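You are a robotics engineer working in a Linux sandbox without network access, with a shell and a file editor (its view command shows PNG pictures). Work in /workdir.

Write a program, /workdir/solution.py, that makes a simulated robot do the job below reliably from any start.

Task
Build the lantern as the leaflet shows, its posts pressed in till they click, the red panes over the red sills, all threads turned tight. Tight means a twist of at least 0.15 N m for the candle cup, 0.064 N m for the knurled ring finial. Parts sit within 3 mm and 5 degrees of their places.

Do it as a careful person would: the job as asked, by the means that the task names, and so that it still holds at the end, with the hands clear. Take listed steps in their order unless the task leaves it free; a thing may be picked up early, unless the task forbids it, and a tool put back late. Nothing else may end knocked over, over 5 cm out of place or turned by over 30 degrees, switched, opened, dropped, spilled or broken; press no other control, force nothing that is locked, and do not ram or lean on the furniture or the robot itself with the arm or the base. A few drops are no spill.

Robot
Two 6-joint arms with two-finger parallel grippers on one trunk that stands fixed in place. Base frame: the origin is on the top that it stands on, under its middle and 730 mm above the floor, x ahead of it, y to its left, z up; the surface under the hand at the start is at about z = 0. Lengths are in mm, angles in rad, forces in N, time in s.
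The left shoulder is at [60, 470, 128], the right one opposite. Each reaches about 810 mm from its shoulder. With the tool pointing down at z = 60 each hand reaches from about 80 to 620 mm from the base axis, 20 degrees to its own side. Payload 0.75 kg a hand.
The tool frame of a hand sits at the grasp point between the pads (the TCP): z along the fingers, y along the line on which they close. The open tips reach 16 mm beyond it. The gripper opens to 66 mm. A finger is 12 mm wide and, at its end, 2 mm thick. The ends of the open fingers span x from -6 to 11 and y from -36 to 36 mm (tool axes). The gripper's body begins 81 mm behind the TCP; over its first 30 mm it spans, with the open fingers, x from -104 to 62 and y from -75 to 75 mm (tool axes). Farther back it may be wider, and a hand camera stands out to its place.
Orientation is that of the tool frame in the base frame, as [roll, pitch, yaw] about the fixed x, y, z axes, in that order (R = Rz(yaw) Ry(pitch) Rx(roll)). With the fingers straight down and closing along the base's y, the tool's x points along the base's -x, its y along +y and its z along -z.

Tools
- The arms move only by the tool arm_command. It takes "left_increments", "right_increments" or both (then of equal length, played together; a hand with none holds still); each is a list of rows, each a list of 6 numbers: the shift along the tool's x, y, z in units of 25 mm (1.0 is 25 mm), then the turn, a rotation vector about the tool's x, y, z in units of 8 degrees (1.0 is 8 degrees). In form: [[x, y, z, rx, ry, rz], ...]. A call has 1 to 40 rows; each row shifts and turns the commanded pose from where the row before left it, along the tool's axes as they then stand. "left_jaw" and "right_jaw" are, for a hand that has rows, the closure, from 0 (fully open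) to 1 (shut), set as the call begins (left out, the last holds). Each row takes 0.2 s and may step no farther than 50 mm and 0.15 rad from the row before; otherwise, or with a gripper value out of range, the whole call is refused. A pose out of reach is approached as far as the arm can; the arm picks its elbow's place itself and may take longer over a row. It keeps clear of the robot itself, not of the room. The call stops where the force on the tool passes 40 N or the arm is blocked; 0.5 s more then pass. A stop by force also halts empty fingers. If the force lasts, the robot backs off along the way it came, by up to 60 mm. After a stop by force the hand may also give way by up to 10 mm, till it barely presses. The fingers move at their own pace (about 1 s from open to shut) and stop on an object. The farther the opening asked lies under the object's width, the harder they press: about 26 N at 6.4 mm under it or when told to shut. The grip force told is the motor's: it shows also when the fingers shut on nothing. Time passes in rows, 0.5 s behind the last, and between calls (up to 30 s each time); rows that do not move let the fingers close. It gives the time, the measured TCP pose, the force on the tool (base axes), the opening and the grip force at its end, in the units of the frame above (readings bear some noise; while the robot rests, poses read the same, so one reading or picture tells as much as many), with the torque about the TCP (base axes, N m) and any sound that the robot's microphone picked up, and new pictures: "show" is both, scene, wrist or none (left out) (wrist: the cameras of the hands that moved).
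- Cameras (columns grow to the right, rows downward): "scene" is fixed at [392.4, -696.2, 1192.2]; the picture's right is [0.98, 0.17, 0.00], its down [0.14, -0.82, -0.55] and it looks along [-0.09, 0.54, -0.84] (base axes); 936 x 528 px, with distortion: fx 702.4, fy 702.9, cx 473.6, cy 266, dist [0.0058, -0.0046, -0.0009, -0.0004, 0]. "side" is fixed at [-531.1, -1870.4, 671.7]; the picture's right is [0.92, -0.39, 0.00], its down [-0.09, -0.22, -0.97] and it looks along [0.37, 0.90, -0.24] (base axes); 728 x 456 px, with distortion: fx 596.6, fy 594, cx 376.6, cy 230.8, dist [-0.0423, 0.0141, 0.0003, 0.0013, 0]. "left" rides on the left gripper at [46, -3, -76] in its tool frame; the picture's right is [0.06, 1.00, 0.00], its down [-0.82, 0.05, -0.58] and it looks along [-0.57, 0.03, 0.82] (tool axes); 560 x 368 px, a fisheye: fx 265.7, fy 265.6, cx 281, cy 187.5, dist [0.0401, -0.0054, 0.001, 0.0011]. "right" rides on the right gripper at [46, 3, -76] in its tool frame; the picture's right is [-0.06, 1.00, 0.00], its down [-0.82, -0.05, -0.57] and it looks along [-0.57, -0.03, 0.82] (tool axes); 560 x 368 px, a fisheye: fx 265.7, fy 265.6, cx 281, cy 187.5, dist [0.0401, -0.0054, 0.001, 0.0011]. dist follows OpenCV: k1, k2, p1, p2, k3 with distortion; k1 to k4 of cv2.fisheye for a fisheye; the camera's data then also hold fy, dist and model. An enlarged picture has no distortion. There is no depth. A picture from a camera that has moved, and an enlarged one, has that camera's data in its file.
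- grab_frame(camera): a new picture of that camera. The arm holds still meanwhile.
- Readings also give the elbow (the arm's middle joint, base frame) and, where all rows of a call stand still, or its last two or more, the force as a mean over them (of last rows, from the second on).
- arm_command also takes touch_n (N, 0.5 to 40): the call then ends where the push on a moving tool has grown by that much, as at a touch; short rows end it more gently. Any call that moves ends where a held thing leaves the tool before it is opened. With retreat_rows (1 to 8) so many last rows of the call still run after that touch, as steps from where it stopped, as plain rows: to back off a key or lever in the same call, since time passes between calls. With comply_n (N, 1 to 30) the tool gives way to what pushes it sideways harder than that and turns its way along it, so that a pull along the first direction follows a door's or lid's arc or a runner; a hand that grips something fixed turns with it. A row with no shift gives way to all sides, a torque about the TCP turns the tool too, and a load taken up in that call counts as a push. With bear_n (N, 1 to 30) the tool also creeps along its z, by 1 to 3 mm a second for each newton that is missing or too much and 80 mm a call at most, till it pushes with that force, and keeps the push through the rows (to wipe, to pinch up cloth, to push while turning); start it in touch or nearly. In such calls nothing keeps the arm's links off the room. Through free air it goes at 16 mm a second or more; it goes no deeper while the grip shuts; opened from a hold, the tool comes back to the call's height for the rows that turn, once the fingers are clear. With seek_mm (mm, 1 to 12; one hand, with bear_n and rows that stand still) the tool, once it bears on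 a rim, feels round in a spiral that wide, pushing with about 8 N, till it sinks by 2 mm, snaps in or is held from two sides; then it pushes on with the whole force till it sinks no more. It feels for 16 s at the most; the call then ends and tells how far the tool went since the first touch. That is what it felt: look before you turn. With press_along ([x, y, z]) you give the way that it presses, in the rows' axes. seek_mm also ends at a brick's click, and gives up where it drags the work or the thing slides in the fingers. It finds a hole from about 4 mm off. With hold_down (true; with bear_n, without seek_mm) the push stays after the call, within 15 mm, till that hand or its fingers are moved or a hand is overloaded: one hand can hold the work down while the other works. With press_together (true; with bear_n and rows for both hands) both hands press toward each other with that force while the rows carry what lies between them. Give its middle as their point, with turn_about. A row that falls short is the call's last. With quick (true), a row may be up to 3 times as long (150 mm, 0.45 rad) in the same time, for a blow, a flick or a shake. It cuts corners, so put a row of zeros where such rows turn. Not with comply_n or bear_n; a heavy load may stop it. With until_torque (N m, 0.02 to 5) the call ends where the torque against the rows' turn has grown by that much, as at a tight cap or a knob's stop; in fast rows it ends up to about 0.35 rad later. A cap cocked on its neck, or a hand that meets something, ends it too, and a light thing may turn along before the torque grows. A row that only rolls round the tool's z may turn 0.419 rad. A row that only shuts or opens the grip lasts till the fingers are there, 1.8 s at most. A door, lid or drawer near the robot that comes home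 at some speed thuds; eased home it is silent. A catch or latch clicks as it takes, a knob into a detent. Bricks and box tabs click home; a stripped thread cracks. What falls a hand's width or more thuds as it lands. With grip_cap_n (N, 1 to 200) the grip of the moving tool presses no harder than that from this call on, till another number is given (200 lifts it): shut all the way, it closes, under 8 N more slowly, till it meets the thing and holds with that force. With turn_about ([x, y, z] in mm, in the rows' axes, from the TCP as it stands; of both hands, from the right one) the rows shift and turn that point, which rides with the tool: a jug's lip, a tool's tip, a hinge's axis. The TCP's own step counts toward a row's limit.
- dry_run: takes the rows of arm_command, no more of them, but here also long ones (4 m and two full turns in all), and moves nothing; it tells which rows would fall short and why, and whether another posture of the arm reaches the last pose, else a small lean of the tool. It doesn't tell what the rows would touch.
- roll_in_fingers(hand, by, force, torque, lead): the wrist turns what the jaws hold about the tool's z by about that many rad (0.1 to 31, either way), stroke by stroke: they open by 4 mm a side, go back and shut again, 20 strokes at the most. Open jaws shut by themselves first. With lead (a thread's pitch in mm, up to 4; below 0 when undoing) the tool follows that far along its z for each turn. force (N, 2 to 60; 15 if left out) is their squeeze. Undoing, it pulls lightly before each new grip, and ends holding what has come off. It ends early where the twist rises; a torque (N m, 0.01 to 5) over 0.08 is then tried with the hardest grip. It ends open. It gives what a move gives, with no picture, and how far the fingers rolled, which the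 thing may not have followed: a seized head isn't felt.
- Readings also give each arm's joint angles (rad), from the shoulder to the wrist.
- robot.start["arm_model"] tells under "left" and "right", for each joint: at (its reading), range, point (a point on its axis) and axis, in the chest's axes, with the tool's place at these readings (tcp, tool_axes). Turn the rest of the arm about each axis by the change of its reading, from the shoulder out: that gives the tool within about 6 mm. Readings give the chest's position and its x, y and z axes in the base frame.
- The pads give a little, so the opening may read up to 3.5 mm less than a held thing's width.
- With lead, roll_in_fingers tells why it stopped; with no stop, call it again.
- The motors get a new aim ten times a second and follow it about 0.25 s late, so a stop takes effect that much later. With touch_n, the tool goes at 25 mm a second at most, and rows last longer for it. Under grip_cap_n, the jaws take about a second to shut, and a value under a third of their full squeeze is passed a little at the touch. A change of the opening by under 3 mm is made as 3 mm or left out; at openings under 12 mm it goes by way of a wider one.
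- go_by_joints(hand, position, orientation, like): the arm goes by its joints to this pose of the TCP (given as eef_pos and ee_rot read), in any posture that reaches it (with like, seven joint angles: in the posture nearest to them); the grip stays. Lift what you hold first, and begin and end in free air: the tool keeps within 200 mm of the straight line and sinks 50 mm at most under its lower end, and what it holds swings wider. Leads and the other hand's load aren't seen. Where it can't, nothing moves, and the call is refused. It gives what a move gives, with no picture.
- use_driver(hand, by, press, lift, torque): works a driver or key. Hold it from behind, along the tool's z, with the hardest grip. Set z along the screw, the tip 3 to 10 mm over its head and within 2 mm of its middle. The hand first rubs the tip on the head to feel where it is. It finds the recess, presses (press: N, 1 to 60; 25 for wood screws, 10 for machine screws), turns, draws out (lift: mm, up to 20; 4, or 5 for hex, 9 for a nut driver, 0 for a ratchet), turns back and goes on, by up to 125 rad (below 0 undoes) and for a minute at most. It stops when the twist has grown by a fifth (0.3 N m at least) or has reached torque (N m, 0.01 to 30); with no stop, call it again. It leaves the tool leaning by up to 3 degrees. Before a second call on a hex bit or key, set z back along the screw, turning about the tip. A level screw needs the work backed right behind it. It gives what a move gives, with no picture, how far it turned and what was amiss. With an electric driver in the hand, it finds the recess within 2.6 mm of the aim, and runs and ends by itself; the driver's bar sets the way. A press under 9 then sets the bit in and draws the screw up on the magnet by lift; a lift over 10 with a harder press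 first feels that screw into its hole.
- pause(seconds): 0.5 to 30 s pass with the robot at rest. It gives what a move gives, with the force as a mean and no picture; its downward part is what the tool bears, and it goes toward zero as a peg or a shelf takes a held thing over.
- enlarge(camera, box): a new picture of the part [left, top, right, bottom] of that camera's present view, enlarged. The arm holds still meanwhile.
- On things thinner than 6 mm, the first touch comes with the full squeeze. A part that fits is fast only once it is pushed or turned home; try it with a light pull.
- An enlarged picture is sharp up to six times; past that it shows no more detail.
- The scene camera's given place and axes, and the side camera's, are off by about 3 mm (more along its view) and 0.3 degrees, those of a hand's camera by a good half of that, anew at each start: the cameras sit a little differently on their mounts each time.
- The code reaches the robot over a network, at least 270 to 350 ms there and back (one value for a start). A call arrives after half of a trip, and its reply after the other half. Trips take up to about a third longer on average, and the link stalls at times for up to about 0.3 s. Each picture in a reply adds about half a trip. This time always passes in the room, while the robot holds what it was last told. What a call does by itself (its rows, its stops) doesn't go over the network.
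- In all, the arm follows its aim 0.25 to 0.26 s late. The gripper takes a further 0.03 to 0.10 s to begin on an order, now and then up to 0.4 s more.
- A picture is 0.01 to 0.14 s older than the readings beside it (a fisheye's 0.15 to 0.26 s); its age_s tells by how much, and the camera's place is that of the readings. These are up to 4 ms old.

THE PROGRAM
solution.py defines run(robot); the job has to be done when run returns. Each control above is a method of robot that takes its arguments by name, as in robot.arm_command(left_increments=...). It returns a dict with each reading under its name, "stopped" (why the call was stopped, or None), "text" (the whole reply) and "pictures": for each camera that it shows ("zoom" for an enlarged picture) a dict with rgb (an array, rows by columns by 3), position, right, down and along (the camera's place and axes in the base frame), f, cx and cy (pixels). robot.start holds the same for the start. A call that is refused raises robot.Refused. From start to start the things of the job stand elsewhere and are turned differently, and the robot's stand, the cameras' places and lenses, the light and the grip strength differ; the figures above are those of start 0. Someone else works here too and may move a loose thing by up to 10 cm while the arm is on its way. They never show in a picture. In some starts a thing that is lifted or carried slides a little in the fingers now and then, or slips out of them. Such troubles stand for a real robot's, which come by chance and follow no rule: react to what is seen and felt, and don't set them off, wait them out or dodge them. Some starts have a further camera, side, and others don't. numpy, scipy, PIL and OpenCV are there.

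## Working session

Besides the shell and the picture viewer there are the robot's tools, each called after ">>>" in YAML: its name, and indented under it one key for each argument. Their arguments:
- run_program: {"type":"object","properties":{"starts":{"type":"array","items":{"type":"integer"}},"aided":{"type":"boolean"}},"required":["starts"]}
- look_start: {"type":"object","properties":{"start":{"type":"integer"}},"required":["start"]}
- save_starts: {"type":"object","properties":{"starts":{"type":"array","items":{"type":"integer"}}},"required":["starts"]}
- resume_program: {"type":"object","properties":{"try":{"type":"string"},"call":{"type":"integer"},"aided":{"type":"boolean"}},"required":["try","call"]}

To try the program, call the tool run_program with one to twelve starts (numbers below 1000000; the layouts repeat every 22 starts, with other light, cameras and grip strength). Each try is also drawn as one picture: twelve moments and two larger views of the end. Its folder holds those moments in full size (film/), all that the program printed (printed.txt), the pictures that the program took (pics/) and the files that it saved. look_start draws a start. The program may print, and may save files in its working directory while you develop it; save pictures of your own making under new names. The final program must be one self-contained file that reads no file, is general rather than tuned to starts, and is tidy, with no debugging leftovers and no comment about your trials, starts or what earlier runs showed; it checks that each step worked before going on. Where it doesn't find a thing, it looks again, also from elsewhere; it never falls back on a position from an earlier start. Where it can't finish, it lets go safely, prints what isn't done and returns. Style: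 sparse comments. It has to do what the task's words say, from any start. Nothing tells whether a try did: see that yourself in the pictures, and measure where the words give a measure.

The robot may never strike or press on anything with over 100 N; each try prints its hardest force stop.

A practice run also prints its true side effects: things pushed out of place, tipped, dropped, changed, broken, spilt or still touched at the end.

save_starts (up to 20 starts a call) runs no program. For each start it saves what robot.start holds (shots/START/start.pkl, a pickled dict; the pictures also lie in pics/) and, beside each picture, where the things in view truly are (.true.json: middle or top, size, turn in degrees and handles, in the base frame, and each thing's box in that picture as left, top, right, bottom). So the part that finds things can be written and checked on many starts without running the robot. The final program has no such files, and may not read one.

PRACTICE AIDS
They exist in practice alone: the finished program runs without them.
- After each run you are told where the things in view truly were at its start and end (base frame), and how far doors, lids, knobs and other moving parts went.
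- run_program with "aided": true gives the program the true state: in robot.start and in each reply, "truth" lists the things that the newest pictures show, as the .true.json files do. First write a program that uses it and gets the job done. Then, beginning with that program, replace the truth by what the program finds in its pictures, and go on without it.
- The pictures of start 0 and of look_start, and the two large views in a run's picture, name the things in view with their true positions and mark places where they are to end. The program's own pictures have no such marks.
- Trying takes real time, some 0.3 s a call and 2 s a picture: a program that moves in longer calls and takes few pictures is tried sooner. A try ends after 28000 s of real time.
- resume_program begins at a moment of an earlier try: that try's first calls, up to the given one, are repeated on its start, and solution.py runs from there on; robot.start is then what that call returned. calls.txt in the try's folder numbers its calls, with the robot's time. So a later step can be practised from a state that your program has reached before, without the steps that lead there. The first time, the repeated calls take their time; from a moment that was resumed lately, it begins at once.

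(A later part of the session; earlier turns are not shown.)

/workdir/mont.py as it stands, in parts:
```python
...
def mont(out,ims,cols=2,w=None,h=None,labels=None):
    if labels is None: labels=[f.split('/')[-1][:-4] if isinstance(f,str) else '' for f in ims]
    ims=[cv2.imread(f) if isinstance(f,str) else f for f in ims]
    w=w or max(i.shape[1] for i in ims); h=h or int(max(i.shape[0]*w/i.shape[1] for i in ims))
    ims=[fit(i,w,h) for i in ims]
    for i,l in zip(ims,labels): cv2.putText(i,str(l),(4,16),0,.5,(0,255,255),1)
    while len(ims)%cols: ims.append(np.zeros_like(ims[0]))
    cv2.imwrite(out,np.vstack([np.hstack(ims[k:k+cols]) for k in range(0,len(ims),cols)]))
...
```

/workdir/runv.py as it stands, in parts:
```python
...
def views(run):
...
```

>>> run_program:
  starts: [132,134,137,141,144,145,146,148,150,153,135,139]
  aided: true

```text
start 132: the program ran to its end; ended at 2241 s after 940 calls; force stops 0; side effects: none; picture: runs/030_start132/film.png
truly, at the start (base frame, mm): red glass pane middle [281.0, -101.0, 60.0], turned -87.0 degrees; brass flower panel middle [286.0, -191.0, 60.0], turned -87.0 degrees; red glass pane middle [356.0, -97.0, 60.0], turned -87.0 degrees; brass flower panel middle [361.0, -186.0, 60.0], turned -87.0 degrees; red glass pane middle [431.0, -92.0, 60.0], turned -87.0 degrees; brass flower panel middle [436.0, -182.0, 60.0], turned -87.0 degrees; pillar candle middle [239.0, -332.0, 23.0], turned -111.0 degrees; crown ring middle [427.0, 287.0, 15.0], turned -87.0 degrees; lantern dome middle [380.0, 527.0, 55.0], turned -167.0 degrees; fluted post middle [235.0, 262.0, 73.0], turned -87.0 degrees; fluted post middle [231.0, 322.0, 73.0], turned -87.0 degrees; fluted post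 middle [228.0, 382.0, 73.0], turned -87.0 degrees; fluted post middle [300.0, 266.0, 73.0], turned -87.0 degrees; fluted post middle [296.0, 326.0, 73.0], turned -87.0 degrees; fluted post middle [293.0, 386.0, 73.0], turned -87.0 degrees; candle cup middle [90.0, 333.0, 15.0], turned 16.0 degrees
truly, at the end (base frame, mm): red glass pane middle [388.0, 156.0, 85.0], turned -27.0 degrees; brass flower panel middle [334.0, 52.0, 85.0], turned -27.0 degrees; red glass pane middle [302.0, 102.0, 85.0], turned -87.0 degrees; red glass pane middle [393.0, 54.0, 85.0], turned -148.0 degrees; brass flower panel middle [329.0, 154.0, 85.0], turned -147.0 degrees; pillar candle middle [362.0, 104.0, 56.0], turned -151.0 degrees; crown ring middle [361.0, 104.0, 141.0], turned -88.0 degrees; lantern dome middle [361.0, 104.0, 185.0], turned 89.0 degrees; fluted post middle [301.0, 135.0, 82.0], turned -29.0 degrees; fluted post middle [358.0, 172.0, 82.0], turned -28.0 degrees; fluted post middle [422.0, 72.0, 82.0], turned -89.0 degrees; fluted post middle [419.0, 140.0, 82.0], turned -87.0 degrees; fluted post middle [304.0, 67.0, 82.0], turned -88.0 degrees; fluted post middle [364.0, 36.0, 82.0], turned -88.0 degrees; candle cup middle [361.0, 104.0, 34.0], turned -26.0 degrees; knurled ring finial middle [361.0, 104.0, 245.0], turned 178.0 degrees
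0 [] 661:Drin155; 735:Dfin32

start 134: the program ran to its end; ended at 3134 s after 1196 calls; force stops 0; side effects: la cup was dropped, not set down; la dome was dropped, not set down; la finial was dropped, not set down; picture: runs/030_start134/film.png
truly, at the start (base frame, mm): red glass pane middle [270.0, -135.0, 60.0], turned -92.0 degrees; brass flower panel middle [266.0, -225.0, 60.0], turned -92.0 degrees; red glass pane middle [345.0, -138.0, 60.0], turned -92.0 degrees; brass flower panel middle [341.0, -228.0, 60.0], turned -92.0 degrees; red glass pane middle [420.0, -141.0, 60.0], turned -92.0 degrees; brass flower panel middle [416.0, -231.0, 60.0], turned -92.0 degrees; pillar candle middle [135.0, -329.0, 18.0], turned 90.0 degrees; crown ring middle [454.0, 236.0, 15.0], turned -92.0 degrees; lantern dome middle [458.0, 479.0, 55.0], turned -13.0 degrees; fluted post middle [261.0, 231.0, 73.0], turned -92.0 degrees; fluted post middle [264.0, 291.0, 73.0], turned -92.0 degrees; fluted post middle [266.0, 351.0, 73.0], turned -92.0 degrees; fluted post middle [326.0, 228.0, 73.0], turned -92.0 degrees; fluted post middle [328.0, 288.0, 73.0], turned -92.0 degrees; fluted post middle [331.0, 348.0, 73.0], turned -92.0 degrees; candle cup middle [216.0, 492.0, 15.0], turned 153.0 degrees
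truly, at the end (base frame, mm): red glass pane middle [400.0, 113.0, 85.0], turned -32.0 degrees; brass flower panel middle [337.0, 13.0, 85.0], turned -32.0 degrees; red glass pane middle [396.0, 11.0, 85.0], turned -152.0 degrees; brass flower panel middle [427.0, 60.0, 85.0], turned -92.0 degrees; red glass pane middle [310.0, 66.0, 85.0], turned -93.0 degrees; brass flower panel middle [341.0, 115.0, 85.0], turned -152.0 degrees; pillar candle middle [33.0, -343.0, 18.0], turned 66.0 degrees; crown ring middle [401.0, 115.0, 100.0], turned -42.0 degrees; lantern dome middle [502.0, 303.0, 44.0], turned 26.0 degrees; fluted post middle [311.0, 99.0, 82.0], turned -92.0 degrees; fluted post middle [371.0, 131.0, 82.0], turned -32.0 degrees; fluted post middle [426.0, 26.0, 82.0], turned -93.0 degrees; fluted post middle [428.0, 94.0, 82.0], turned -92.0 degrees; fluted post middle [308.0, 31.0, 82.0], turned -91.0 degrees; fluted post middle [365.0, -5.0, 82.0], turned -93.0 degrees; candle cup middle [387.0, 300.0, 28.0], turned 74.0 degrees
1 ['candle', 'crown ring', 'dome'] 74:Dcup175; 94:Dcup50; 115:got; 127:candle is not where it was; 153:Dcan166; 168:no way to grip candle; 172:no way to grip candle; 176:no way to grip candle; 180:no way to grip candle; 184:no way to grip candle; 184:FAILED; 373:Dpos124; 667:Drin205; 731:missing; 785:missing; 785:FAILED; 797:Ddom72; 817:Ddom197; 838:Ddom249; 899:missing; 962:missing; 962:FAILED; 974:Dfin111; 994:Dfin34; 1018:Dfin84; 1044:Dfin154; 1068:Dfin156; 1092:Dfin186; 1118:Dfin164; 1143:Dfin138; 1167:Dfin171; 1188:got

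start 137: the program ran to its end; ended at 3150 s after 1209 calls; force stops 0; side effects: la dome was dropped, not set down; la finial was dropped, not set down; picture: runs/030_start137/film.png
truly, at the start (base frame, mm): red glass pane middle [287.0, -147.0, 60.0], turned -92.0 degrees; brass flower panel middle [283.0, -237.0, 60.0], turned -92.0 degrees; red glass pane middle [362.0, -149.0, 60.0], turned -92.0 degrees; brass flower panel middle [358.0, -239.0, 60.0], turned -92.0 degrees; red glass pane middle [437.0, -152.0, 60.0], turned -92.0 degrees; brass flower panel middle [433.0, -242.0, 60.0], turned -92.0 degrees; pillar candle middle [237.0, -250.0, 33.0], turned 3.0 degrees; crown ring middle [470.0, 225.0, 15.0], turned -92.0 degrees; lantern dome middle [383.0, 468.0, 55.0], turned -125.0 degrees; fluted post middle [277.0, 219.0, 73.0], turned -92.0 degrees; fluted post middle [279.0, 279.0, 73.0], turned -92.0 degrees; fluted post middle [282.0, 339.0, 73.0], turned -92.0 degrees; fluted post middle [342.0, 217.0, 73.0], turned -92.0 degrees; fluted post middle [344.0, 277.0, 73.0], turned -92.0 degrees; fluted post middle [347.0, 336.0, 73.0], turned -92.0 degrees; candle cup middle [180.0, 295.0, 15.0], turned 4.0 degrees
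truly, at the end (base frame, mm): red glass pane middle [416.0, 100.0, 85.0], turned -33.0 degrees; brass flower panel middle [352.0, 2.0, 85.0], turned -33.0 degrees; red glass pane middle [411.0, -1.0, 85.0], turned -153.0 degrees; brass flower panel middle [443.0, 48.0, 85.0], turned -93.0 degrees; red glass pane middle [325.0, 55.0, 85.0], turned -93.0 degrees; brass flower panel middle [357.0, 104.0, 85.0], turned -153.0 degrees; pillar candle middle [292.0, -79.0, 33.0], turned 99.0 degrees; crown ring middle [424.0, 186.0, 53.0], turned -45.0 degrees; lantern dome middle [502.0, 230.0, 44.0], turned 116.0 degrees; fluted post middle [327.0, 89.0, 82.0], turned -33.0 degrees; fluted post middle [387.0, 120.0, 82.0], turned -35.0 degrees; fluted post middle [441.0, 15.0, 82.0], turned -93.0 degrees; fluted post middle [323.0, 21.0, 82.0], turned -154.0 degrees; fluted post middle [444.0, 82.0, 82.0], turned -152.0 degrees; fluted post middle [380.0, -16.0, 82.0], turned -92.0 degrees; candle cup middle [-14.0, 217.0, 22.0], turned 45.0 degrees
2 ['candle cup', 'crown ring', 'dome'] 54:Dcup122; 77:Dcup94; 155:missing; 232:missing; 232:FAILED; 245:Dcan159; 271:got; 682:Dpan102; 730:Drin38; 752:Drin191; 816:missing; 872:missing; 872:FAILED; 885:Ddom172; 906:Ddom205; 927:Ddom220; 1006:missing; 1072:missing; 1072:FAILED; 1085:Dfin152; 1106:finial cannot be put in as it ; 1108:finial cannot be put in as it ; 1109:finial cannot be put in as it ; 1110:finial cannot be put in as it ; 1111:finial cannot be put in as it ; 1112:finial cannot be put in as it ; 1113:Dfin47; 1136:finial cannot be put in as it ; 1138:Dfin44; 1177:Dfin32; 1201:got

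start 141: the program ran to its end; ended at 2350 s after 992 calls; force stops 0; side effects: none; picture: runs/030_start141/film.png
truly, at the start (base frame, mm): red glass pane middle [294.0, -136.0, 60.0], turned -87.0 degrees; brass flower panel middle [298.0, -225.0, 60.0], turned -87.0 degrees; red glass pane middle [369.0, -132.0, 60.0], turned -87.0 degrees; brass flower panel middle [373.0, -222.0, 60.0], turned -87.0 degrees; red glass pane middle [443.0, -128.0, 60.0], turned -87.0 degrees; brass flower panel middle [448.0, -218.0, 60.0], turned -87.0 degrees; pillar candle middle [244.0, -224.0, 33.0], turned -90.0 degrees; crown ring middle [445.0, 250.0, 15.0], turned -87.0 degrees; lantern dome middle [482.0, 469.0, 54.0], turned -38.0 degrees; fluted post middle [253.0, 228.0, 73.0], turned -87.0 degrees; fluted post middle [250.0, 288.0, 73.0], turned -87.0 degrees; fluted post middle [247.0, 348.0, 73.0], turned -87.0 degrees; fluted post middle [317.0, 231.0, 73.0], turned -87.0 degrees; fluted post middle [315.0, 291.0, 73.0], turned -87.0 degrees; fluted post middle [312.0, 351.0, 73.0], turned -87.0 degrees; candle cup middle [98.0, 316.0, 15.0], turned 128.0 degrees
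truly, at the end (base frame, mm): red glass pane middle [405.0, 118.0, 85.0], turned -30.0 degrees; brass flower panel middle [345.0, 15.0, 85.0], turned -30.0 degrees; red glass pane middle [404.0, 16.0, 85.0], turned -150.0 degrees; brass flower panel middle [345.0, 118.0, 85.0], turned -150.0 degrees; red glass pane middle [316.0, 66.0, 85.0], turned -90.0 degrees; brass flower panel middle [434.0, 67.0, 85.0], turned -90.0 degrees; pillar candle middle [375.0, 67.0, 56.0], turned -41.0 degrees; crown ring middle [375.0, 67.0, 141.0], turned -90.0 degrees; lantern dome middle [375.0, 67.0, 185.0], turned -92.0 degrees; fluted post middle [374.0, 134.0, 82.0], turned -29.0 degrees; fluted post middle [316.0, 100.0, 82.0], turned 32.0 degrees; fluted post middle [316.0, 32.0, 82.0], turned -30.0 degrees; fluted post middle [434.0, 33.0, 82.0], turned -150.0 degrees; fluted post middle [433.0, 101.0, 82.0], turned -31.0 degrees; fluted post middle [375.0, -2.0, 82.0], turned -89.0 degrees; candle cup middle [375.0, 66.0, 34.0], turned -140.0 degrees
3 [] 722:Ddom82; 772:Dfin41

start 144: the program ran to its end; ended at 3503 s after 1213 calls; force stops 0; side effects: la crown was dropped, not set down; la finial was dropped, not set down; la dome was dropped, not set down; picture: runs/030_start144/film.png
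truly, at the start (base frame, mm): red glass pane middle [222.0, -141.0, 60.0], turned -92.0 degrees; brass flower panel middle [220.0, -231.0, 60.0], turned -92.0 degrees; red glass pane middle [297.0, -143.0, 60.0], turned -92.0 degrees; brass flower panel middle [294.0, -233.0, 60.0], turned -92.0 degrees; red glass pane middle [372.0, -145.0, 60.0], turned -92.0 degrees; brass flower panel middle [369.0, -235.0, 60.0], turned -92.0 degrees; pillar candle middle [148.0, -300.0, 33.0], turned -132.0 degrees; crown ring middle [403.0, 232.0, 15.0], turned -92.0 degrees; lantern dome middle [419.0, 481.0, 54.0], turned -47.0 degrees; fluted post middle [209.0, 225.0, 73.0], turned -92.0 degrees; fluted post middle [211.0, 285.0, 73.0], turned -92.0 degrees; fluted post middle [213.0, 345.0, 73.0], turned -92.0 degrees; fluted post middle [274.0, 223.0, 73.0], turned -92.0 degrees; fluted post middle [276.0, 283.0, 73.0], turned -92.0 degrees; fluted post middle [278.0, 343.0, 73.0], turned -92.0 degrees; candle cup middle [262.0, 456.0, 25.0], turned 18.0 degrees
truly, at the end (base frame, mm): red glass pane middle [350.0, 108.0, 85.0], turned -32.0 degrees; brass flower panel middle [289.0, 7.0, 85.0], turned -31.0 degrees; red glass pane middle [347.0, 6.0, 85.0], turned -152.0 degrees; brass flower panel middle [377.0, 56.0, 85.0], turned -92.0 degrees; red glass pane middle [260.0, 59.0, 85.0], turned -92.0 degrees; brass flower panel middle [290.0, 109.0, 85.0], turned -151.0 degrees; pillar candle middle [108.0, -261.0, 18.0], turned -70.0 degrees; crown ring middle [384.0, 97.0, 86.0], turned -65.0 degrees; lantern dome middle [448.0, 192.0, 44.0], turned -6.0 degrees; fluted post middle [321.0, 125.0, 82.0], turned -31.0 degrees; fluted post middle [261.0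, 93.0, 82.0], turned -151.0 degrees; fluted post middle [259.0, 25.0, 82.0], turned -31.0 degrees; fluted post middle [379.0, 90.0, 82.0], turned -31.0 degrees; fluted post middle [317.0, -11.0, 82.0], turned -31.0 degrees; fluted post middle [377.0, 22.0, 82.0], turned -90.0 degrees; candle cup middle [225.0, -21.0, 25.0], turned -150.0 degrees
4 ['crown ring', 'dome', 'finial'] 69:Dcup131; 99:candle cup is not where it was; 122:Dcup111; 142:left arm was stopped in row 7 ; 160:got; 177:Dcan171; 202:got; 395:Dpos173; 708:Drin220; 766:missing; 777:no way to grip crown ring; 779:no way to grip crown ring; 781:no way to grip crown ring; 783:no way to grip crown ring; 783:FAILED; 796:Ddom195; 820:Ddom270; 893:missing; 959:missing; 959:FAILED; 972:Dfin141; 993:Dfin124; 1015:Dfin40; 1036:Dfin283; 1121:missing; 1210:missing; 1210:FAILED

start 145: the program ran to its end; ended at 3735 s after 1279 calls; force stops 0; side effects: la finial was dropped, not set down; la cup was dropped, not set down; la pane3 was dropped, not set down; la dome was dropped, not set down; la crown was dropped, not set down; picture: runs/030_start145/film.png
truly, at the start (base frame, mm): red glass pane middle [254.0, -123.0, 60.0], turned -92.0 degrees; brass flower panel middle [251.0, -213.0, 60.0], turned -92.0 degrees; red glass pane middle [329.0, -126.0, 60.0], turned -92.0 degrees; brass flower panel middle [326.0, -216.0, 60.0], turned -92.0 degrees; red glass pane middle [404.0, -128.0, 60.0], turned -92.0 degrees; brass flower panel middle [401.0, -218.0, 60.0], turned -92.0 degrees; pillar candle middle [201.0, -219.0, 33.0], turned 31.0 degrees; crown ring middle [436.0, 249.0, 15.0], turned -92.0 degrees; lantern dome middle [486.0, 440.0, 57.0], turned 62.0 degrees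; fluted post middle [243.0, 242.0, 73.0], turned -92.0 degrees; fluted post middle [245.0, 302.0, 73.0], turned -92.0 degrees; fluted post middle [247.0, 362.0, 73.0], turned -92.0 degrees; fluted post middle [308.0, 240.0, 73.0], turned -92.0 degrees; fluted post middle [310.0, 300.0, 73.0], turned -92.0 degrees; fluted post middle [312.0, 360.0, 73.0], turned -92.0 degrees; candle cup middle [268.0, 501.0, 15.0], turned -112.0 degrees
truly, at the end (base frame, mm): red glass pane middle [382.0, 125.0, 85.0], turned -33.0 degrees; brass flower panel middle [318.0, 26.0, 85.0], turned -33.0 degrees; red glass pane middle [377.0, 23.0, 85.0], turned -152.0 degrees; brass flower panel middle [410.0, 72.0, 85.0], turned -92.0 degrees; red glass pane middle [292.0, 78.0, 85.0], turned -93.0 degrees; brass flower panel middle [323.0, 128.0, 85.0], turned -153.0 degrees; pillar candle middle [199.0, -223.0, 33.0], turned 33.0 degrees; crown ring middle [411.0, 216.0, 17.0], turned -127.0 degrees; lantern dome middle [490.0, 248.0, 45.0], turned -112.0 degrees; fluted post middle [294.0, 112.0, 82.0], turned -32.0 degrees; fluted post middle [354.0, 143.0, 82.0], turned -33.0 degrees; fluted post middle [407.0, 38.0, 82.0], turned -94.0 degrees; fluted post middle [290.0, 44.0, 82.0], turned -153.0 degrees; fluted post middle [411.0, 106.0, 82.0], turned -153.0 degrees; fluted post middle [347.0, 7.0, 82.0], turned -96.0 degrees; candle cup middle [410.0, 237.0, 28.0], turned -164.0 degrees
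5 ['crown ring', 'dome', 'finial'] 58:Dcup153; 79:Dcup110; 99:got; 116:Dcan55; 140:got; 547:Dpan216; 648:Drin33; 669:Drin35; 692:Drin174; 765:crown ring is nowhere to be se; 832:crown ring is nowhere to be se; 832:FAILED; 844:Ddom79; 866:Ddom231; 947:missing; 1026:missing; 1026:FAILED; 1039:Dfin126; 1063:Dfin144; 1085:Dfin112; 1107:Dfin109; 1196:missing; 1276:missing; 1276:FAILED

start 146: the program ran to its end; ended at 2458 s after 1025 calls; force stops 0; side effects: none; picture: runs/030_start146/film.png
truly, at the start (base frame, mm): red glass pane middle [251.0, -194.0, 60.0], turned -93.0 degrees; brass flower panel middle [247.0, -283.0, 60.0], turned -93.0 degrees; red glass pane middle [326.0, -197.0, 60.0], turned -93.0 degrees; brass flower panel middle [322.0, -287.0, 60.0], turned -93.0 degrees; red glass pane middle [401.0, -200.0, 60.0], turned -93.0 degrees; brass flower panel middle [397.0, -290.0, 60.0], turned -93.0 degrees; pillar candle middle [177.0, -339.0, 33.0], turned -163.0 degrees; crown ring middle [438.0, 176.0, 15.0], turned -93.0 degrees; lantern dome middle [480.0, 387.0, 57.0], turned 107.0 degrees; fluted post middle [244.0, 172.0, 73.0], turned -93.0 degrees; fluted post middle [247.0, 232.0, 73.0], turned -93.0 degrees; fluted post middle [250.0, 292.0, 73.0], turned -93.0 degrees; fluted post middle [309.0, 169.0, 73.0], turned -93.0 degrees; fluted post middle [312.0, 229.0, 73.0], turned -93.0 degrees; fluted post middle [315.0, 289.0, 73.0], turned -93.0 degrees; candle cup middle [186.0, 306.0, 15.0], turned -167.0 degrees
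truly, at the end (base frame, mm): red glass pane middle [387.0, 49.0, 85.0], turned -35.0 degrees; brass flower panel middle [319.0, -47.0, 85.0], turned 145.0 degrees; red glass pane middle [378.0, -52.0, 85.0], turned -155.0 degrees; brass flower panel middle [412.0, -4.0, 85.0], turned -95.0 degrees; red glass pane middle [295.0, 6.0, 85.0], turned -95.0 degrees; brass flower panel middle [329.0, 54.0, 85.0], turned -156.0 degrees; pillar candle middle [353.0, 1.0, 56.0], turned -151.0 degrees; crown ring middle [353.0, 0.0, 141.0], turned -96.0 degrees; lantern dome middle [353.0, 0.0, 185.0], turned 82.0 degrees; fluted post middle [291.0, -28.0, 82.0], turned 145.0 degrees; fluted post middle [359.0, 68.0, 82.0], turned 145.0 degrees; fluted post middle [297.0, 39.0, 82.0], turned 25.0 degrees; fluted post middle [414.0, 29.0, 82.0], turned -154.0 degrees; fluted post middle [347.0, -67.0, 82.0], turned -35.0 degrees; fluted post middle [408.0, -39.0, 82.0], turned -35.0 degrees; candle cup middle [353.0, 0.0, 34.0], turned 3.0 degrees
6 [] 661:Drin142; 741:right arm was stopped in row 7; 765:Dfin103

start 148: the program ran to its end; ended at 3710 s after 1446 calls; force stops 0; side effects: la candle on the floor; la dome was dropped, not set down; la finial was dropped, not set down; la cup was dropped, not set down; picture: runs/030_start148/film.png
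truly, at the start (base frame, mm): red glass pane middle [253.0, -121.0, 60.0], turned -89.0 degrees; brass flower panel middle [255.0, -211.0, 60.0], turned -89.0 degrees; red glass pane middle [328.0, -119.0, 60.0], turned -89.0 degrees; brass flower panel middle [330.0, -209.0, 60.0], turned -89.0 degrees; red glass pane middle [403.0, -117.0, 60.0], turned -89.0 degrees; brass flower panel middle [405.0, -207.0, 60.0], turned -89.0 degrees; pillar candle middle [216.0, -209.0, 33.0], turned 146.0 degrees; crown ring middle [413.0, 261.0, 15.0], turned -89.0 degrees; lantern dome middle [458.0, 509.0, 53.0], turned -52.0 degrees; fluted post middle [220.0, 244.0, 73.0], turned -89.0 degrees; fluted post middle [219.0, 304.0, 73.0], turned -89.0 degrees; fluted post middle [217.0, 364.0, 73.0], turned -89.0 degrees; fluted post middle [285.0, 245.0, 73.0], turned -89.0 degrees; fluted post middle [284.0, 305.0, 73.0], turned -89.0 degrees; fluted post middle [282.0, 365.0, 73.0], turned -89.0 degrees; candle cup middle [220.0, 471.0, 25.0], turned 39.0 degrees
truly, at the end (base frame, mm): red glass pane middle [368.0, 134.0, 85.0], turned -28.0 degrees; brass flower panel middle [312.0, 30.0, 85.0], turned -28.0 degrees; red glass pane middle [280.0, 80.0, 85.0], turned -88.0 degrees; brass flower panel middle [308.0, 132.0, 85.0], turned 32.0 degrees; red glass pane middle [371.0, 33.0, 85.0], turned -148.0 degrees; brass flower panel middle [399.0, 84.0, 85.0], turned -88.0 degrees; pillar candle middle [-433.0, -8.0, -712.0], turned -171.0 degrees; crown ring middle [359.0, 107.0, 141.0], turned -86.0 degrees; lantern dome middle [497.0, 297.0, 58.0], turned -74.0 degrees; fluted post middle [280.0, 114.0, 82.0], turned -148.0 degrees; fluted post middle [337.0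, 150.0, 82.0], turned -27.0 degrees; fluted post middle [282.0, 46.0, 82.0], turned -28.0 degrees; fluted post middle [400.0, 50.0, 82.0], turned -147.0 degrees; fluted post middle [397.0, 118.0, 82.0], turned -87.0 degrees; fluted post middle [342.0, 14.0, 82.0], turned -87.0 degrees; candle cup middle [424.0, 255.0, 25.0], turned 165.0 degrees
7 ['candle cup', 'candle', 'crown ring'] 78:Dcup185; 164:missing; 254:missing; 254:FAILED; 267:Dcan183; 354:missing; 436:missing; 436:FAILED; 625:Dpos155; 650:post is not where it was; 954:Drin34; 976:Drin209; 1042:missing; 1101:missing; 1101:FAILED; 1114:Ddom189; 1135:Ddom187; 1157:Ddom223; 1177:got; 1196:Dfin109; 1235:Dfin112; 1257:Dfin97; 1280:Dfin33; 1304:Dfin76; 1326:Dfin32; 1349:Dfin119; 1371:Dfin92; 1417:Dfin151; 1438:got

start 150: the program ran to its end; ended at 2924 s after 1148 calls; force stops 0; side effects: la finial was dropped, not set down; la cup was dropped, not set down; la dome was dropped, not set down; la pane1 was dropped, not set down; la crown was dropped, not set down; picture: runs/030_start150/film.png
truly, at the start (base frame, mm): red glass pane middle [235.0, -162.0, 60.0], turned -98.0 degrees; brass flower panel middle [222.0, -251.0, 60.0], turned -98.0 degrees; red glass pane middle [309.0, -173.0, 60.0], turned -98.0 degrees; brass flower panel middle [297.0, -262.0, 60.0], turned -98.0 degrees; red glass pane middle [384.0, -184.0, 60.0], turned -98.0 degrees; brass flower panel middle [371.0, -273.0, 60.0], turned -98.0 degrees; pillar candle middle [148.0, -358.0, 33.0], turned -75.0 degrees; crown ring middle [457.0, 188.0, 15.0], turned -98.0 degrees; lantern dome middle [468.0, 411.0, 57.0], turned 149.0 degrees; fluted post middle [264.0, 202.0, 73.0], turned -98.0 degrees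; fluted post middle [273.0, 262.0, 73.0], turned -98.0 degrees; fluted post middle [281.0, 321.0, 73.0], turned -98.0 degrees; fluted post middle [328.0, 193.0, 73.0], turned -98.0 degrees; fluted post middle [337.0, 252.0, 73.0], turned -98.0 degrees; fluted post middle [346.0, 312.0, 73.0], turned -98.0 degrees; candle cup middle [164.0, 226.0, 15.0], turned 169.0 degrees
truly, at the end (base frame, mm): red glass pane middle [386.0, 61.0, 85.0], turned -39.0 degrees; brass flower panel middle [407.0, 6.0, 85.0], turned 81.0 degrees; red glass pane middle [291.0, 24.0, 85.0], turned -100.0 degrees; brass flower panel middle [328.0, 70.0, 85.0], turned -159.0 degrees; red glass pane middle [371.0, -39.0, 85.0], turned -159.0 degrees; brass flower panel middle [312.0, -31.0, 85.0], turned -39.0 degrees; pillar candle middle [154.0, -324.0, 28.0], turned -59.0 degrees; crown ring middle [349.0, 15.0, 141.0], turned -39.0 degrees; lantern dome middle [349.0, 15.0, 185.0], turned 82.0 degrees; fluted post middle [296.0, 57.0, 82.0], turned -39.0 degrees; fluted post middle [412.0, 40.0, 82.0], turned -99.0 degrees; fluted post middle [402.0, -28.0, 82.0], turned -99.0 degrees; fluted post middle [359.0, 82.0, 82.0], turned -158.0 degrees; fluted post middle [285.0, -10.0, 82.0], turned -99.0 degrees; fluted post middle [338.0, -52.0, 82.0], turned -99.0 degrees; candle cup middle [333.0, -2.0, 37.0], turned -154.0 degrees
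8 [] 56:Dcup73; 80:Dcup149; 107:got; 124:Dcan158; 149:got; 601:Dpan230; 687:Drin31; 709:Drin160; 731:Drin157; 792:Ddom81; 813:Ddom206; 835:Ddom219; 881:Dfin201; 967:Dfin134; 989:Dfin140; 1012:Dfin33; 1032:Dfin34; 1053:Dfin112; 1073:Dfin151; 1096:Dfin138; 1118:Dfin36; 1139:got

start 153: the program ran to its end; ended at 2533 s after 1057 calls; force stops 0; side effects: none; picture: runs/030_start153/film.png
truly, at the start (base frame, mm): red glass pane middle [258.0, -156.0, 60.0], turned -98.0 degrees; brass flower panel middle [246.0, -245.0, 60.0], turned -98.0 degrees; red glass pane middle [333.0, -166.0, 60.0], turned -98.0 degrees; brass flower panel middle [321.0, -255.0, 60.0], turned -98.0 degrees; red glass pane middle [407.0, -176.0, 60.0], turned -98.0 degrees; brass flower panel middle [395.0, -265.0, 60.0], turned -98.0 degrees; pillar candle middle [197.0, -266.0, 33.0], turned 3.0 degrees; crown ring middle [477.0, 196.0, 15.0], turned -98.0 degrees; lantern dome middle [525.0, 436.0, 54.0], turned -59.0 degrees; fluted post middle [284.0, 209.0, 73.0], turned -98.0 degrees; fluted post middle [292.0, 268.0, 73.0], turned -98.0 degrees; fluted post middle [300.0, 328.0, 73.0], turned -98.0 degrees; fluted post middle [348.0, 200.0, 73.0], turned -98.0 degrees; fluted post middle [356.0, 259.0, 73.0], turned -98.0 degrees; fluted post middle [365.0, 319.0, 73.0], turned -98.0 degrees; candle cup middle [195.0, 350.0, 15.0], turned -40.0 degrees
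truly, at the end (base frame, mm): red glass pane middle [413.0, 78.0, 85.0], turned -39.0 degrees; brass flower panel middle [435.0, 23.0, 85.0], turned -99.0 degrees; red glass pane middle [318.0, 41.0, 85.0], turned -99.0 degrees; brass flower panel middle [355.0, 87.0, 85.0], turned -159.0 degrees; red glass pane middle [397.0, -22.0, 85.0], turned -159.0 degrees; brass flower panel middle [339.0, -13.0, 85.0], turned -39.0 degrees; pillar candle middle [377.0, 32.0, 56.0], turned 39.0 degrees; crown ring middle [377.0, 33.0, 141.0], turned -39.0 degrees; lantern dome middle [377.0, 33.0, 185.0], turned -102.0 degrees; fluted post middle [387.0, 99.0, 82.0], turned -98.0 degrees; fluted post middle [440.0, 56.0, 82.0], turned -100.0 degrees; fluted post middle [429.0, -11.0, 82.0], turned -101.0 degrees; fluted post middle [323.0, 75.0, 82.0], turned -99.0 degrees; fluted post middle [312.0, 8.0, 82.0], turned -99.0 degrees; fluted post middle [365.0, -35.0, 82.0], turned -98.0 degrees; candle cup middle [376.0, 32.0, 34.0], turned -13.0 degrees
9 [] 189:candle is not where it was; 731:Ddom172; 778:Dfin291

start 135: the program ran to its end; ended at 3726 s after 1359 calls; force stops 0; side effects: none; picture: runs/030_start135/film.png
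truly, at the start (base frame, mm): red glass pane middle [260.0, -203.0, 60.0], turned -98.0 degrees; brass flower panel middle [247.0, -292.0, 60.0], turned -98.0 degrees; red glass pane middle [334.0, -214.0, 60.0], turned -98.0 degrees; brass flower panel middle [322.0, -303.0, 60.0], turned -98.0 degrees; red glass pane middle [408.0, -224.0, 60.0], turned -98.0 degrees; brass flower panel middle [396.0, -313.0, 60.0], turned -98.0 degrees; pillar candle middle [195.0, -441.0, 23.0], turned -121.0 degrees; crown ring middle [480.0, 147.0, 15.0], turned -98.0 degrees; lantern dome middle [547.0, 385.0, 55.0], turned -33.0 degrees; fluted post middle [287.0, 161.0, 73.0], turned -98.0 degrees; fluted post middle [296.0, 221.0, 73.0], turned -98.0 degrees; fluted post middle [304.0, 280.0, 73.0], turned -98.0 degrees; fluted post middle [352.0, 152.0, 73.0], turned -98.0 degrees; fluted post middle [360.0, 212.0, 73.0], turned -98.0 degrees; fluted post middle [368.0, 271.0, 73.0], turned -98.0 degrees; candle cup middle [211.0, 464.0, 15.0], turned 100.0 degrees
truly, at the end (base frame, mm): red glass pane middle [414.0, 31.0, 85.0], turned -39.0 degrees; brass flower panel middle [435.0, -24.0, 85.0], turned -99.0 degrees; red glass pane middle [318.0, -6.0, 85.0], turned -99.0 degrees; brass flower panel middle [356.0, 40.0, 85.0], turned -159.0 degrees; red glass pane middle [399.0, -70.0, 85.0], turned -159.0 degrees; brass flower panel middle [340.0, -60.0, 85.0], turned -39.0 degrees; pillar candle middle [385.0, -519.0, 18.0], turned 147.0 degrees; crown ring middle [377.0, 58.0, 85.0], turned -31.0 degrees; lantern dome middle [511.0, 93.0, 84.0], turned -77.0 degrees; fluted post middle [430.0, -58.0, 82.0], turned -98.0 degrees; fluted post middle [324.0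, 28.0, 82.0], turned -99.0 degrees; fluted post middle [388.0, 52.0, 82.0], turned -39.0 degrees; fluted post middle [366.0, -82.0, 82.0], turned -161.0 degrees; fluted post middle [440.0, 9.0, 82.0], turned -158.0 degrees; fluted post middle [314.0, -39.0, 82.0], turned -99.0 degrees; candle cup middle [310.0, 441.0, 22.0], turned 44.0 degrees
10 ['candle cup', 'crown ring', 'dome', 'finial'] 76:Dcup113; 99:Dcup75; 180:missing; 252:missing; 252:FAILED; 265:Dcan140; 297:got; 469:left arm was stopped in row 8 ; 522:Dpos131; 824:Drin201; 887:missing; 944:missing; 944:FAILED; 959:Ddom170; 981:Ddom210; 1056:missing; 1120:missing; 1120:FAILED; 1133:Dfin148; 1154:Dfin55; 1178:Dfin153; 1270:missing; 1356:missing; 1356:FAILED

start 139: the program ran to its end; ended at 2345 s after 889 calls; force stops 0; side effects: la dome was dropped, not set down; la crown was dropped, not set down; la cup was dropped, not set down; la finial was dropped, not set down; picture: runs/030_start139/film.png
truly, at the start (base frame, mm): red glass pane middle [273.0, -142.0, 60.0], turned -93.0 degrees; brass flower panel middle [268.0, -231.0, 60.0], turned -93.0 degrees; red glass pane middle [348.0, -146.0, 60.0], turned -93.0 degrees; brass flower panel middle [343.0, -236.0, 60.0], turned -93.0 degrees; red glass pane middle [423.0, -150.0, 60.0], turned -93.0 degrees; brass flower panel middle [418.0, -240.0, 60.0], turned -93.0 degrees; pillar candle middle [205.0, -374.0, 23.0], turned 59.0 degrees; crown ring middle [463.0, 227.0, 15.0], turned -93.0 degrees; lantern dome middle [507.0, 455.0, 57.0], turned 92.0 degrees; fluted post middle [270.0, 224.0, 73.0], turned -93.0 degrees; fluted post middle [273.0, 284.0, 73.0], turned -93.0 degrees; fluted post middle [276.0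, 344.0, 73.0], turned -93.0 degrees; fluted post middle [335.0, 221.0, 73.0], turned -93.0 degrees; fluted post middle [338.0, 281.0, 73.0], turned -93.0 degrees; fluted post middle [341.0, 340.0, 73.0], turned -93.0 degrees; candle cup middle [220.0, 460.0, 18.0], turned 18.0 degrees
truly, at the end (base frame, mm): red glass pane middle [408.0, 104.0, 85.0], turned -36.0 degrees; brass flower panel middle [339.0, 9.0, 85.0], turned -36.0 degrees; red glass pane middle [397.0, 3.0, 85.0], turned -156.0 degrees; brass flower panel middle [432.0, 50.0, 85.0], turned -96.0 degrees; red glass pane middle [315.0, 62.0, 85.0], turned -96.0 degrees; brass flower panel middle [350.0, 110.0, 85.0], turned -156.0 degrees; pillar candle middle [205.0, -373.0, 23.0], turned 146.0 degrees; crown ring middle [374.0, 56.0, 141.0], turned -36.0 degrees; lantern dome middle [375.0, 56.0, 185.0], turned 24.0 degrees; fluted post middle [380.0, 124.0, 82.0], turned -156.0 degrees; fluted post middle [318.0, 96.0, 82.0], turned -36.0 degrees; fluted post middle [428.0, 16.0, 82.0], turned -96.0 degrees; fluted post middle [311.0, 28.0, 82.0], turned -156.0 degrees; fluted post middle [435.0, 84.0, 82.0], turned -157.0 degrees; fluted post middle [366.0, -12.0, 82.0], turned -96.0 degrees; candle cup middle [372.0, 403.0, 25.0], turned 133.0 degrees
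11 ['candle cup', 'finial'] 55:Dcup41; 77:Dcup202; 97:no way to grip candle cup; 115:no way to grip candle cup; 133:no way to grip candle cup; 151:no way to grip candle cup; 169:no way to grip candle cup; 171:FAILED; 182:Dcan46; 204:got; 600:Dpan103; 674:Drin105; 694:Drin36; 716:Drin156; 762:Ddom202; 785:Ddom190; 808:Ddom82; 823:dome is not where it was; 864:Dfin234; 877:no way to grip finial; 881:no way to grip finial; 883:no way to grip finial; 885:no way to grip finial; 887:no way to grip finial; 887:FAILED
```

```bash
cd /workdir && cp -r src old/src030 && for d in runs/030*; do echo "== $d"; grep -E "END|DRAG" $d/log.txt | cut -c1-200; grep -A12 DRAG $d/log.txt | grep TRUTH | cut -c1-120 | grep -v -E "post|pane"; done; cat runv.py | head -40; cat t27.py
```

```text
== runs/030_start132
== runs/030_start134
[167] DRAG
[171] DRAG
[175] DRAG
[179] DRAG
[183] DRAG
[185] END [('pillar candle', [34.0, -343.0, 18.0], 65.0, 90), ('candle cup', [397.0, 297.0, 28.0], 95.0, 42)]
[786] END [('crown ring', [399.0, 115.0, 100.0], -42.0, 74)]
[963] END [('lantern dome', [502.0, 303.0, 44.0], 26.0, 131)]
[168] TRUTH [('pillar candle', [34.0, -343.0, 18.0], 65.0, 90), ('candle cup', [397.0, 297.0, 28.0], 95.0, 42)]
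[172] TRUTH [('pillar candle', [34.0, -343.0, 18.0], 65.0, 90), ('candle cup', [397.0, 297.0, 28.0], 95.0, 42)]
[176] TRUTH [('pillar candle', [34.0, -343.0, 18.0], 65.0, 90), ('candle cup', [397.0, 297.0, 28.0], 95.0, 42)]
[180] TRUTH [('pillar candle', [34.0, -343.0, 18.0], 65.0, 90), ('candle cup', [397.0, 297.0, 28.0], 95.0, 42)]
[184] TRUTH [('pillar candle', [34.0, -343.0, 18.0], 65.0, 90), ('candle cup', [397.0, 297.0, 28.0], 95.0, 42)]
== runs/030_start135
[253] END [('candle cup', [310.0, 441.0, 22.0], 44.0, 90)]
[945] END [('crown ring', [376.0, 58.0, 85.0], -31.0, 77)]
[1121] END [('lantern dome', [511.0, 93.0, 84.0], -77.0, 46)]
[1357] END []
== runs/030_start137
[233] END [('candle cup', [-14.0, 217.0, 22.0], 45.0, 90)]
[873] END [('crown ring', [410.0, 128.0, 82.0], -23.0, 85)]
[1073] END [('lantern dome', [502.0, 230.0, 44.0], 116.0, 128)]
== runs/030_start139
[90] DRAG
[108] DRAG
[126] DRAG
[144] DRAG
[162] DRAG
[172] END [('candle cup', [372.0, 403.0, 25.0], 133.0, 180)]
[876] DRAG
[880] DRAG
[882] DRAG
[884] DRAG
[886] DRAG
[888] END []
[97] TRUTH [('candle cup', [374.0, 400.0, 25.0], 145.0, 180)]
[115] TRUTH [('candle cup', [375.0, 400.0, 25.0], 145.0, 180)]
[133] TRUTH [('candle cup', [373.0, 402.0, 25.0], 143.0, 180)]
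[151] TRUTH [('candle cup', [373.0, 404.0, 25.0], 143.0, 180)]
[169] TRUTH [('candle cup', [372.0, 403.0, 25.0], 133.0, 180)]
[877] TRUTH [('knurled ring finial', [66.0, -11.0, 9.0], 180.0, 104)]
[881] TRUTH []
[883] TRUTH []
[885] TRUTH []
[887] TRUTH []
== runs/030_start141
== runs/030_start144
[776] DRAG
[778] DRAG
[780] DRAG
[782] DRAG
[784] END [('crown ring', [387.0, 93.0, 86.0], -73.0, 75)]
[960] END [('lantern dome', [448.0, 192.0, 44.0], -6.0, 131)]
[1211] END []
[777] TRUTH [('crown ring', [387.0, 93.0, 86.0], -73.0, 75)]
[779] TRUTH [('crown ring', [387.0, 93.0, 86.0], -73.0, 75)]
[781] TRUTH [('crown ring', [387.0, 93.0, 86.0], -73.0, 75)]
[783] TRUTH [('crown ring', [387.0, 93.0, 86.0], -73.0, 75)]
== runs/030_start145
[833] END [('crown ring', [406.0, 228.0, 21.0], -125.0, 5)]
[1027] END [('lantern dome', [490.0, 248.0, 45.0], -112.0, 134)]
[1277] END []
== runs/030_start146
== runs/030_start148
[255] END [('candle cup', [424.0, 255.0, 25.0], 165.0, 180)]
[437] END [('pillar candle', [-433.0, -8.0, -712.0], -171.0, 90), ('candle cup', [424.0, 255.0, 25.0], 165.0, 180)]
[1102] END [('crown ring', [359.0, 107.0, 141.0], -86.0, 0)]
== runs/030_start150
== runs/030_start153
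from dev import *
def views(run):
    L={e['n']:e for e in load(run)}; V,F=pickle.load(open(rundir(run)+'/fits.pkl','rb')); out={}
    for n,T,bl,th in V:
        v=View(pic(L[n])); v.T=T; v.blockers=[(eval(s),U,m) for s,U,m in bl]; v.n=n; v.zoom=L[n]['name']=='enlarge'; v.cam=L[n]['kw']['camera']
        v.things=[]
        for name,s,U,firm,placed in th:
            t=Thing(name,eval(s),U,None,firm); t.placed=placed; v.things.append(t)
        v.fits=[(eval(s),U,sc) for m,_,s,U,sc in F if m==n]; out[n]=v
    return out
def show(run,ns=None,cols=3,w=560,plain=False,out='v/a.png',kit=True):
    V=views(run); ims=[]; ns=[n for n in (ns or V) if n in V]
    for n in ns:
        v=V[n]; k=w/v.size[0]
        if plain: im=v.rgb[...,::-1].copy()
        else:
            fs=[(s,U) for s,U,_ in v.fits]; known=[(t.shape,t.T) for t in v.things if not any(t.shape is s and norm(t.T[:3,3]-U[:3,3])<30 for s,U in fs)]
            im=draw(v,known if kit else [],fs,k,step=7,col=(0,255,0))
            for s,U in fs:
                P,D,_=outline(v,s,U,known,4)
                for p in (v.project(P)+.5)*k-.5: cv2.circle(im,(int(p[0]*16),int(p[1]*16)),10,(255,0,255),-1,cv2.LINE_AA,4)
        ims.append(im)
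    mont(out,ims,cols,w,labels=ns)
if __name__=='__main__':
    a=sys.argv; show(a[1],eval(a[2]) if len(a)>2 else None,**(eval('dict(%s)'%a[3]) if len(a)>3 else {}))
from runv import *
ims=[];labels=[]
for run,n in eval(sys.argv[1]):
    run='%s_start%d'%(sys.argv[2] if len(sys.argv)>2 else '028',run)
    V=views(run); m=max(k for k in V if k<=n and not V[k].zoom); v=V[m]
    ims.append(draw(v,[(t.shape,t.T) for t in v.things],[],1,step=9,col=(0,255,0))); labels.append(run[9:]+' %d'%m)
mont('v/a.png',ims,3,520,labels=labels)
```

```bash
cd /workdir && export OMP_NUM_THREADS=1 OPENBLAS_NUM_THREADS=1 && cat > t33.py <<'E'
from runv import *
ims=[];labels=[]
for run,n in eval(sys.argv[1]):
    run='030_start%d'%run
    V=views(run); m=[k for k in sorted(V) if k>n and not V[k].zoom][0]; v=V[m]
    ims.append(v.rgb[...,::-1].copy()); labels.append(run[9:]+' %d'%m)
mont('v/a.png',ims,4,470,labels=labels)
E
python t33.py "[(134,670),(135,827),(137,755),(144,711),(145,695),(148,979),(134,841),(135,984),(137,930),(144,823),(145,869),(139,80)]"; for k in 144 145 135; do grep -E "DROP|TRUTH" runs/030_start$k/log.txt | tail -2; done;  grep -h -E "DROP (crown|dome)" -A4 runs/030*/log.txt | grep -E "DROP|TRUTH" | paste - - | sed "s/, ('knurled.*//" | cut -c1-150
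```

```text
[1036] DROP finial [-51. 192. 283.] [-0.81 -0.52  0.28]
[1042] TRUTH []
[1107] DROP finial [347. 215. 109.] [0.71 0.7  0.01]
[1113] TRUTH []
[1178] DROP finial [261.   3. 153.] [-0.24  0.05  0.97]
[1184] TRUTH []
[661] DROP crown ring [433. 261. 155.] [ 0.   -0.01  1.  ]	[667] DROP crown ring [425. 123. 205.] [ 0.05 -0.01  1.  ]
[797] DROP dome [463. 475.  72.] [0.02 0.16 0.99]	[817] DROP dome [499. 329. 197.] [0.05 0.08 1.  ]
[838] DROP dome [426. 118. 250.] [-0.01 -0.01  1.  ]	[824] DROP crown ring [371.  39. 202.] [-0.05 -0.13  0.99]
[959] DROP dome [546. 272. 170.] [0.04 0.11 0.99]	[981] DROP dome [466.  87. 211.] [ 0.06 -0.05  1.  ]
[730] DROP crown ring [471. 222.  39.] [-0. -0.  1.]	[752] DROP crown ring [437. 113. 191.] [-0.01  0.    1.  ]
[885] DROP dome [386. 461. 173.] [0.03 0.17 0.99]	[906] DROP dome [439. 332. 205.] [0.06 0.09 0.99]
[927] DROP dome [425. 143. 221.] [ 0.04 -0.04  1.  ]	[674] DROP crown ring [461. 230. 106.] [0. 0. 1.]
[694] DROP crown ring [460. 230.  37.] [-0.  0.  1.]	[716] DROP crown ring [454. 214. 156.] [ 0.03 -0.05  1.  ]
[762] DROP dome [503. 323. 202.] [ 0.01 -0.01  1.  ]	[785] DROP dome [487. 277. 190.] [ 0.03 -0.01  1.  ]
[808] DROP dome [480. 280.  83.] [-0.  0.  1.]	[722] DROP dome [474. 482.  82.] [0.08 0.13 0.99]
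[708] DROP crown ring [390. 103. 221.] [-0.04  0.03  1.  ]	[796] DROP dome [450. 328. 195.] [0.03 0.08 1.  ]
[820] DROP dome [379. 111. 270.] [-0.01 -0.01  1.  ]	[648] DROP crown ring [448. 251.  34.] [-0.01  0.    1.  ]
[669] DROP crown ring [446. 251.  36.] [ 0.01 -0.01  1.  ]	[692] DROP crown ring [436. 212. 174.] [ 0. -0.  1.]
[844] DROP dome [499. 441.  80.] [0.   0.01 1.  ]	[866] DROP dome [437. 169. 231.] [-0.   -0.01  1.  ]
[661] DROP crown ring [484. 212. 143.] [-0.1   0.    0.99]	[954] DROP crown ring [411. 255.  35.] [0. 0. 1.]
[976] DROP crown ring [359. 101. 210.] [-0.    0.02  1.  ]	[1114] DROP dome [468. 467. 189.] [0.05 0.09 0.99]
[1135] DROP dome [489. 414. 188.] [0.12 0.06 0.99]	[1157] DROP dome [478. 293. 223.] [ 0.01 -0.01  1.  ]
[687] DROP crown ring [447. 194.  31.] [ 0.01 -0.01  1.  ]	[709] DROP crown ring [454. 159. 161.] [-0.06  0.05  1.  ]
[731] DROP crown ring [452. 146. 157.] [-0.01 -0.    1.  ]	[792] DROP dome [459. 417.  82.] [0.   0.01 1.  ]
[813] DROP dome [475. 315. 206.] [ 0.01 -0.    1.  ]	[835] DROP dome [440. 175. 219.] [0.03 0.01 1.  ]
[731] DROP dome [525. 367. 172.] [0.03 0.12 0.99]	
```

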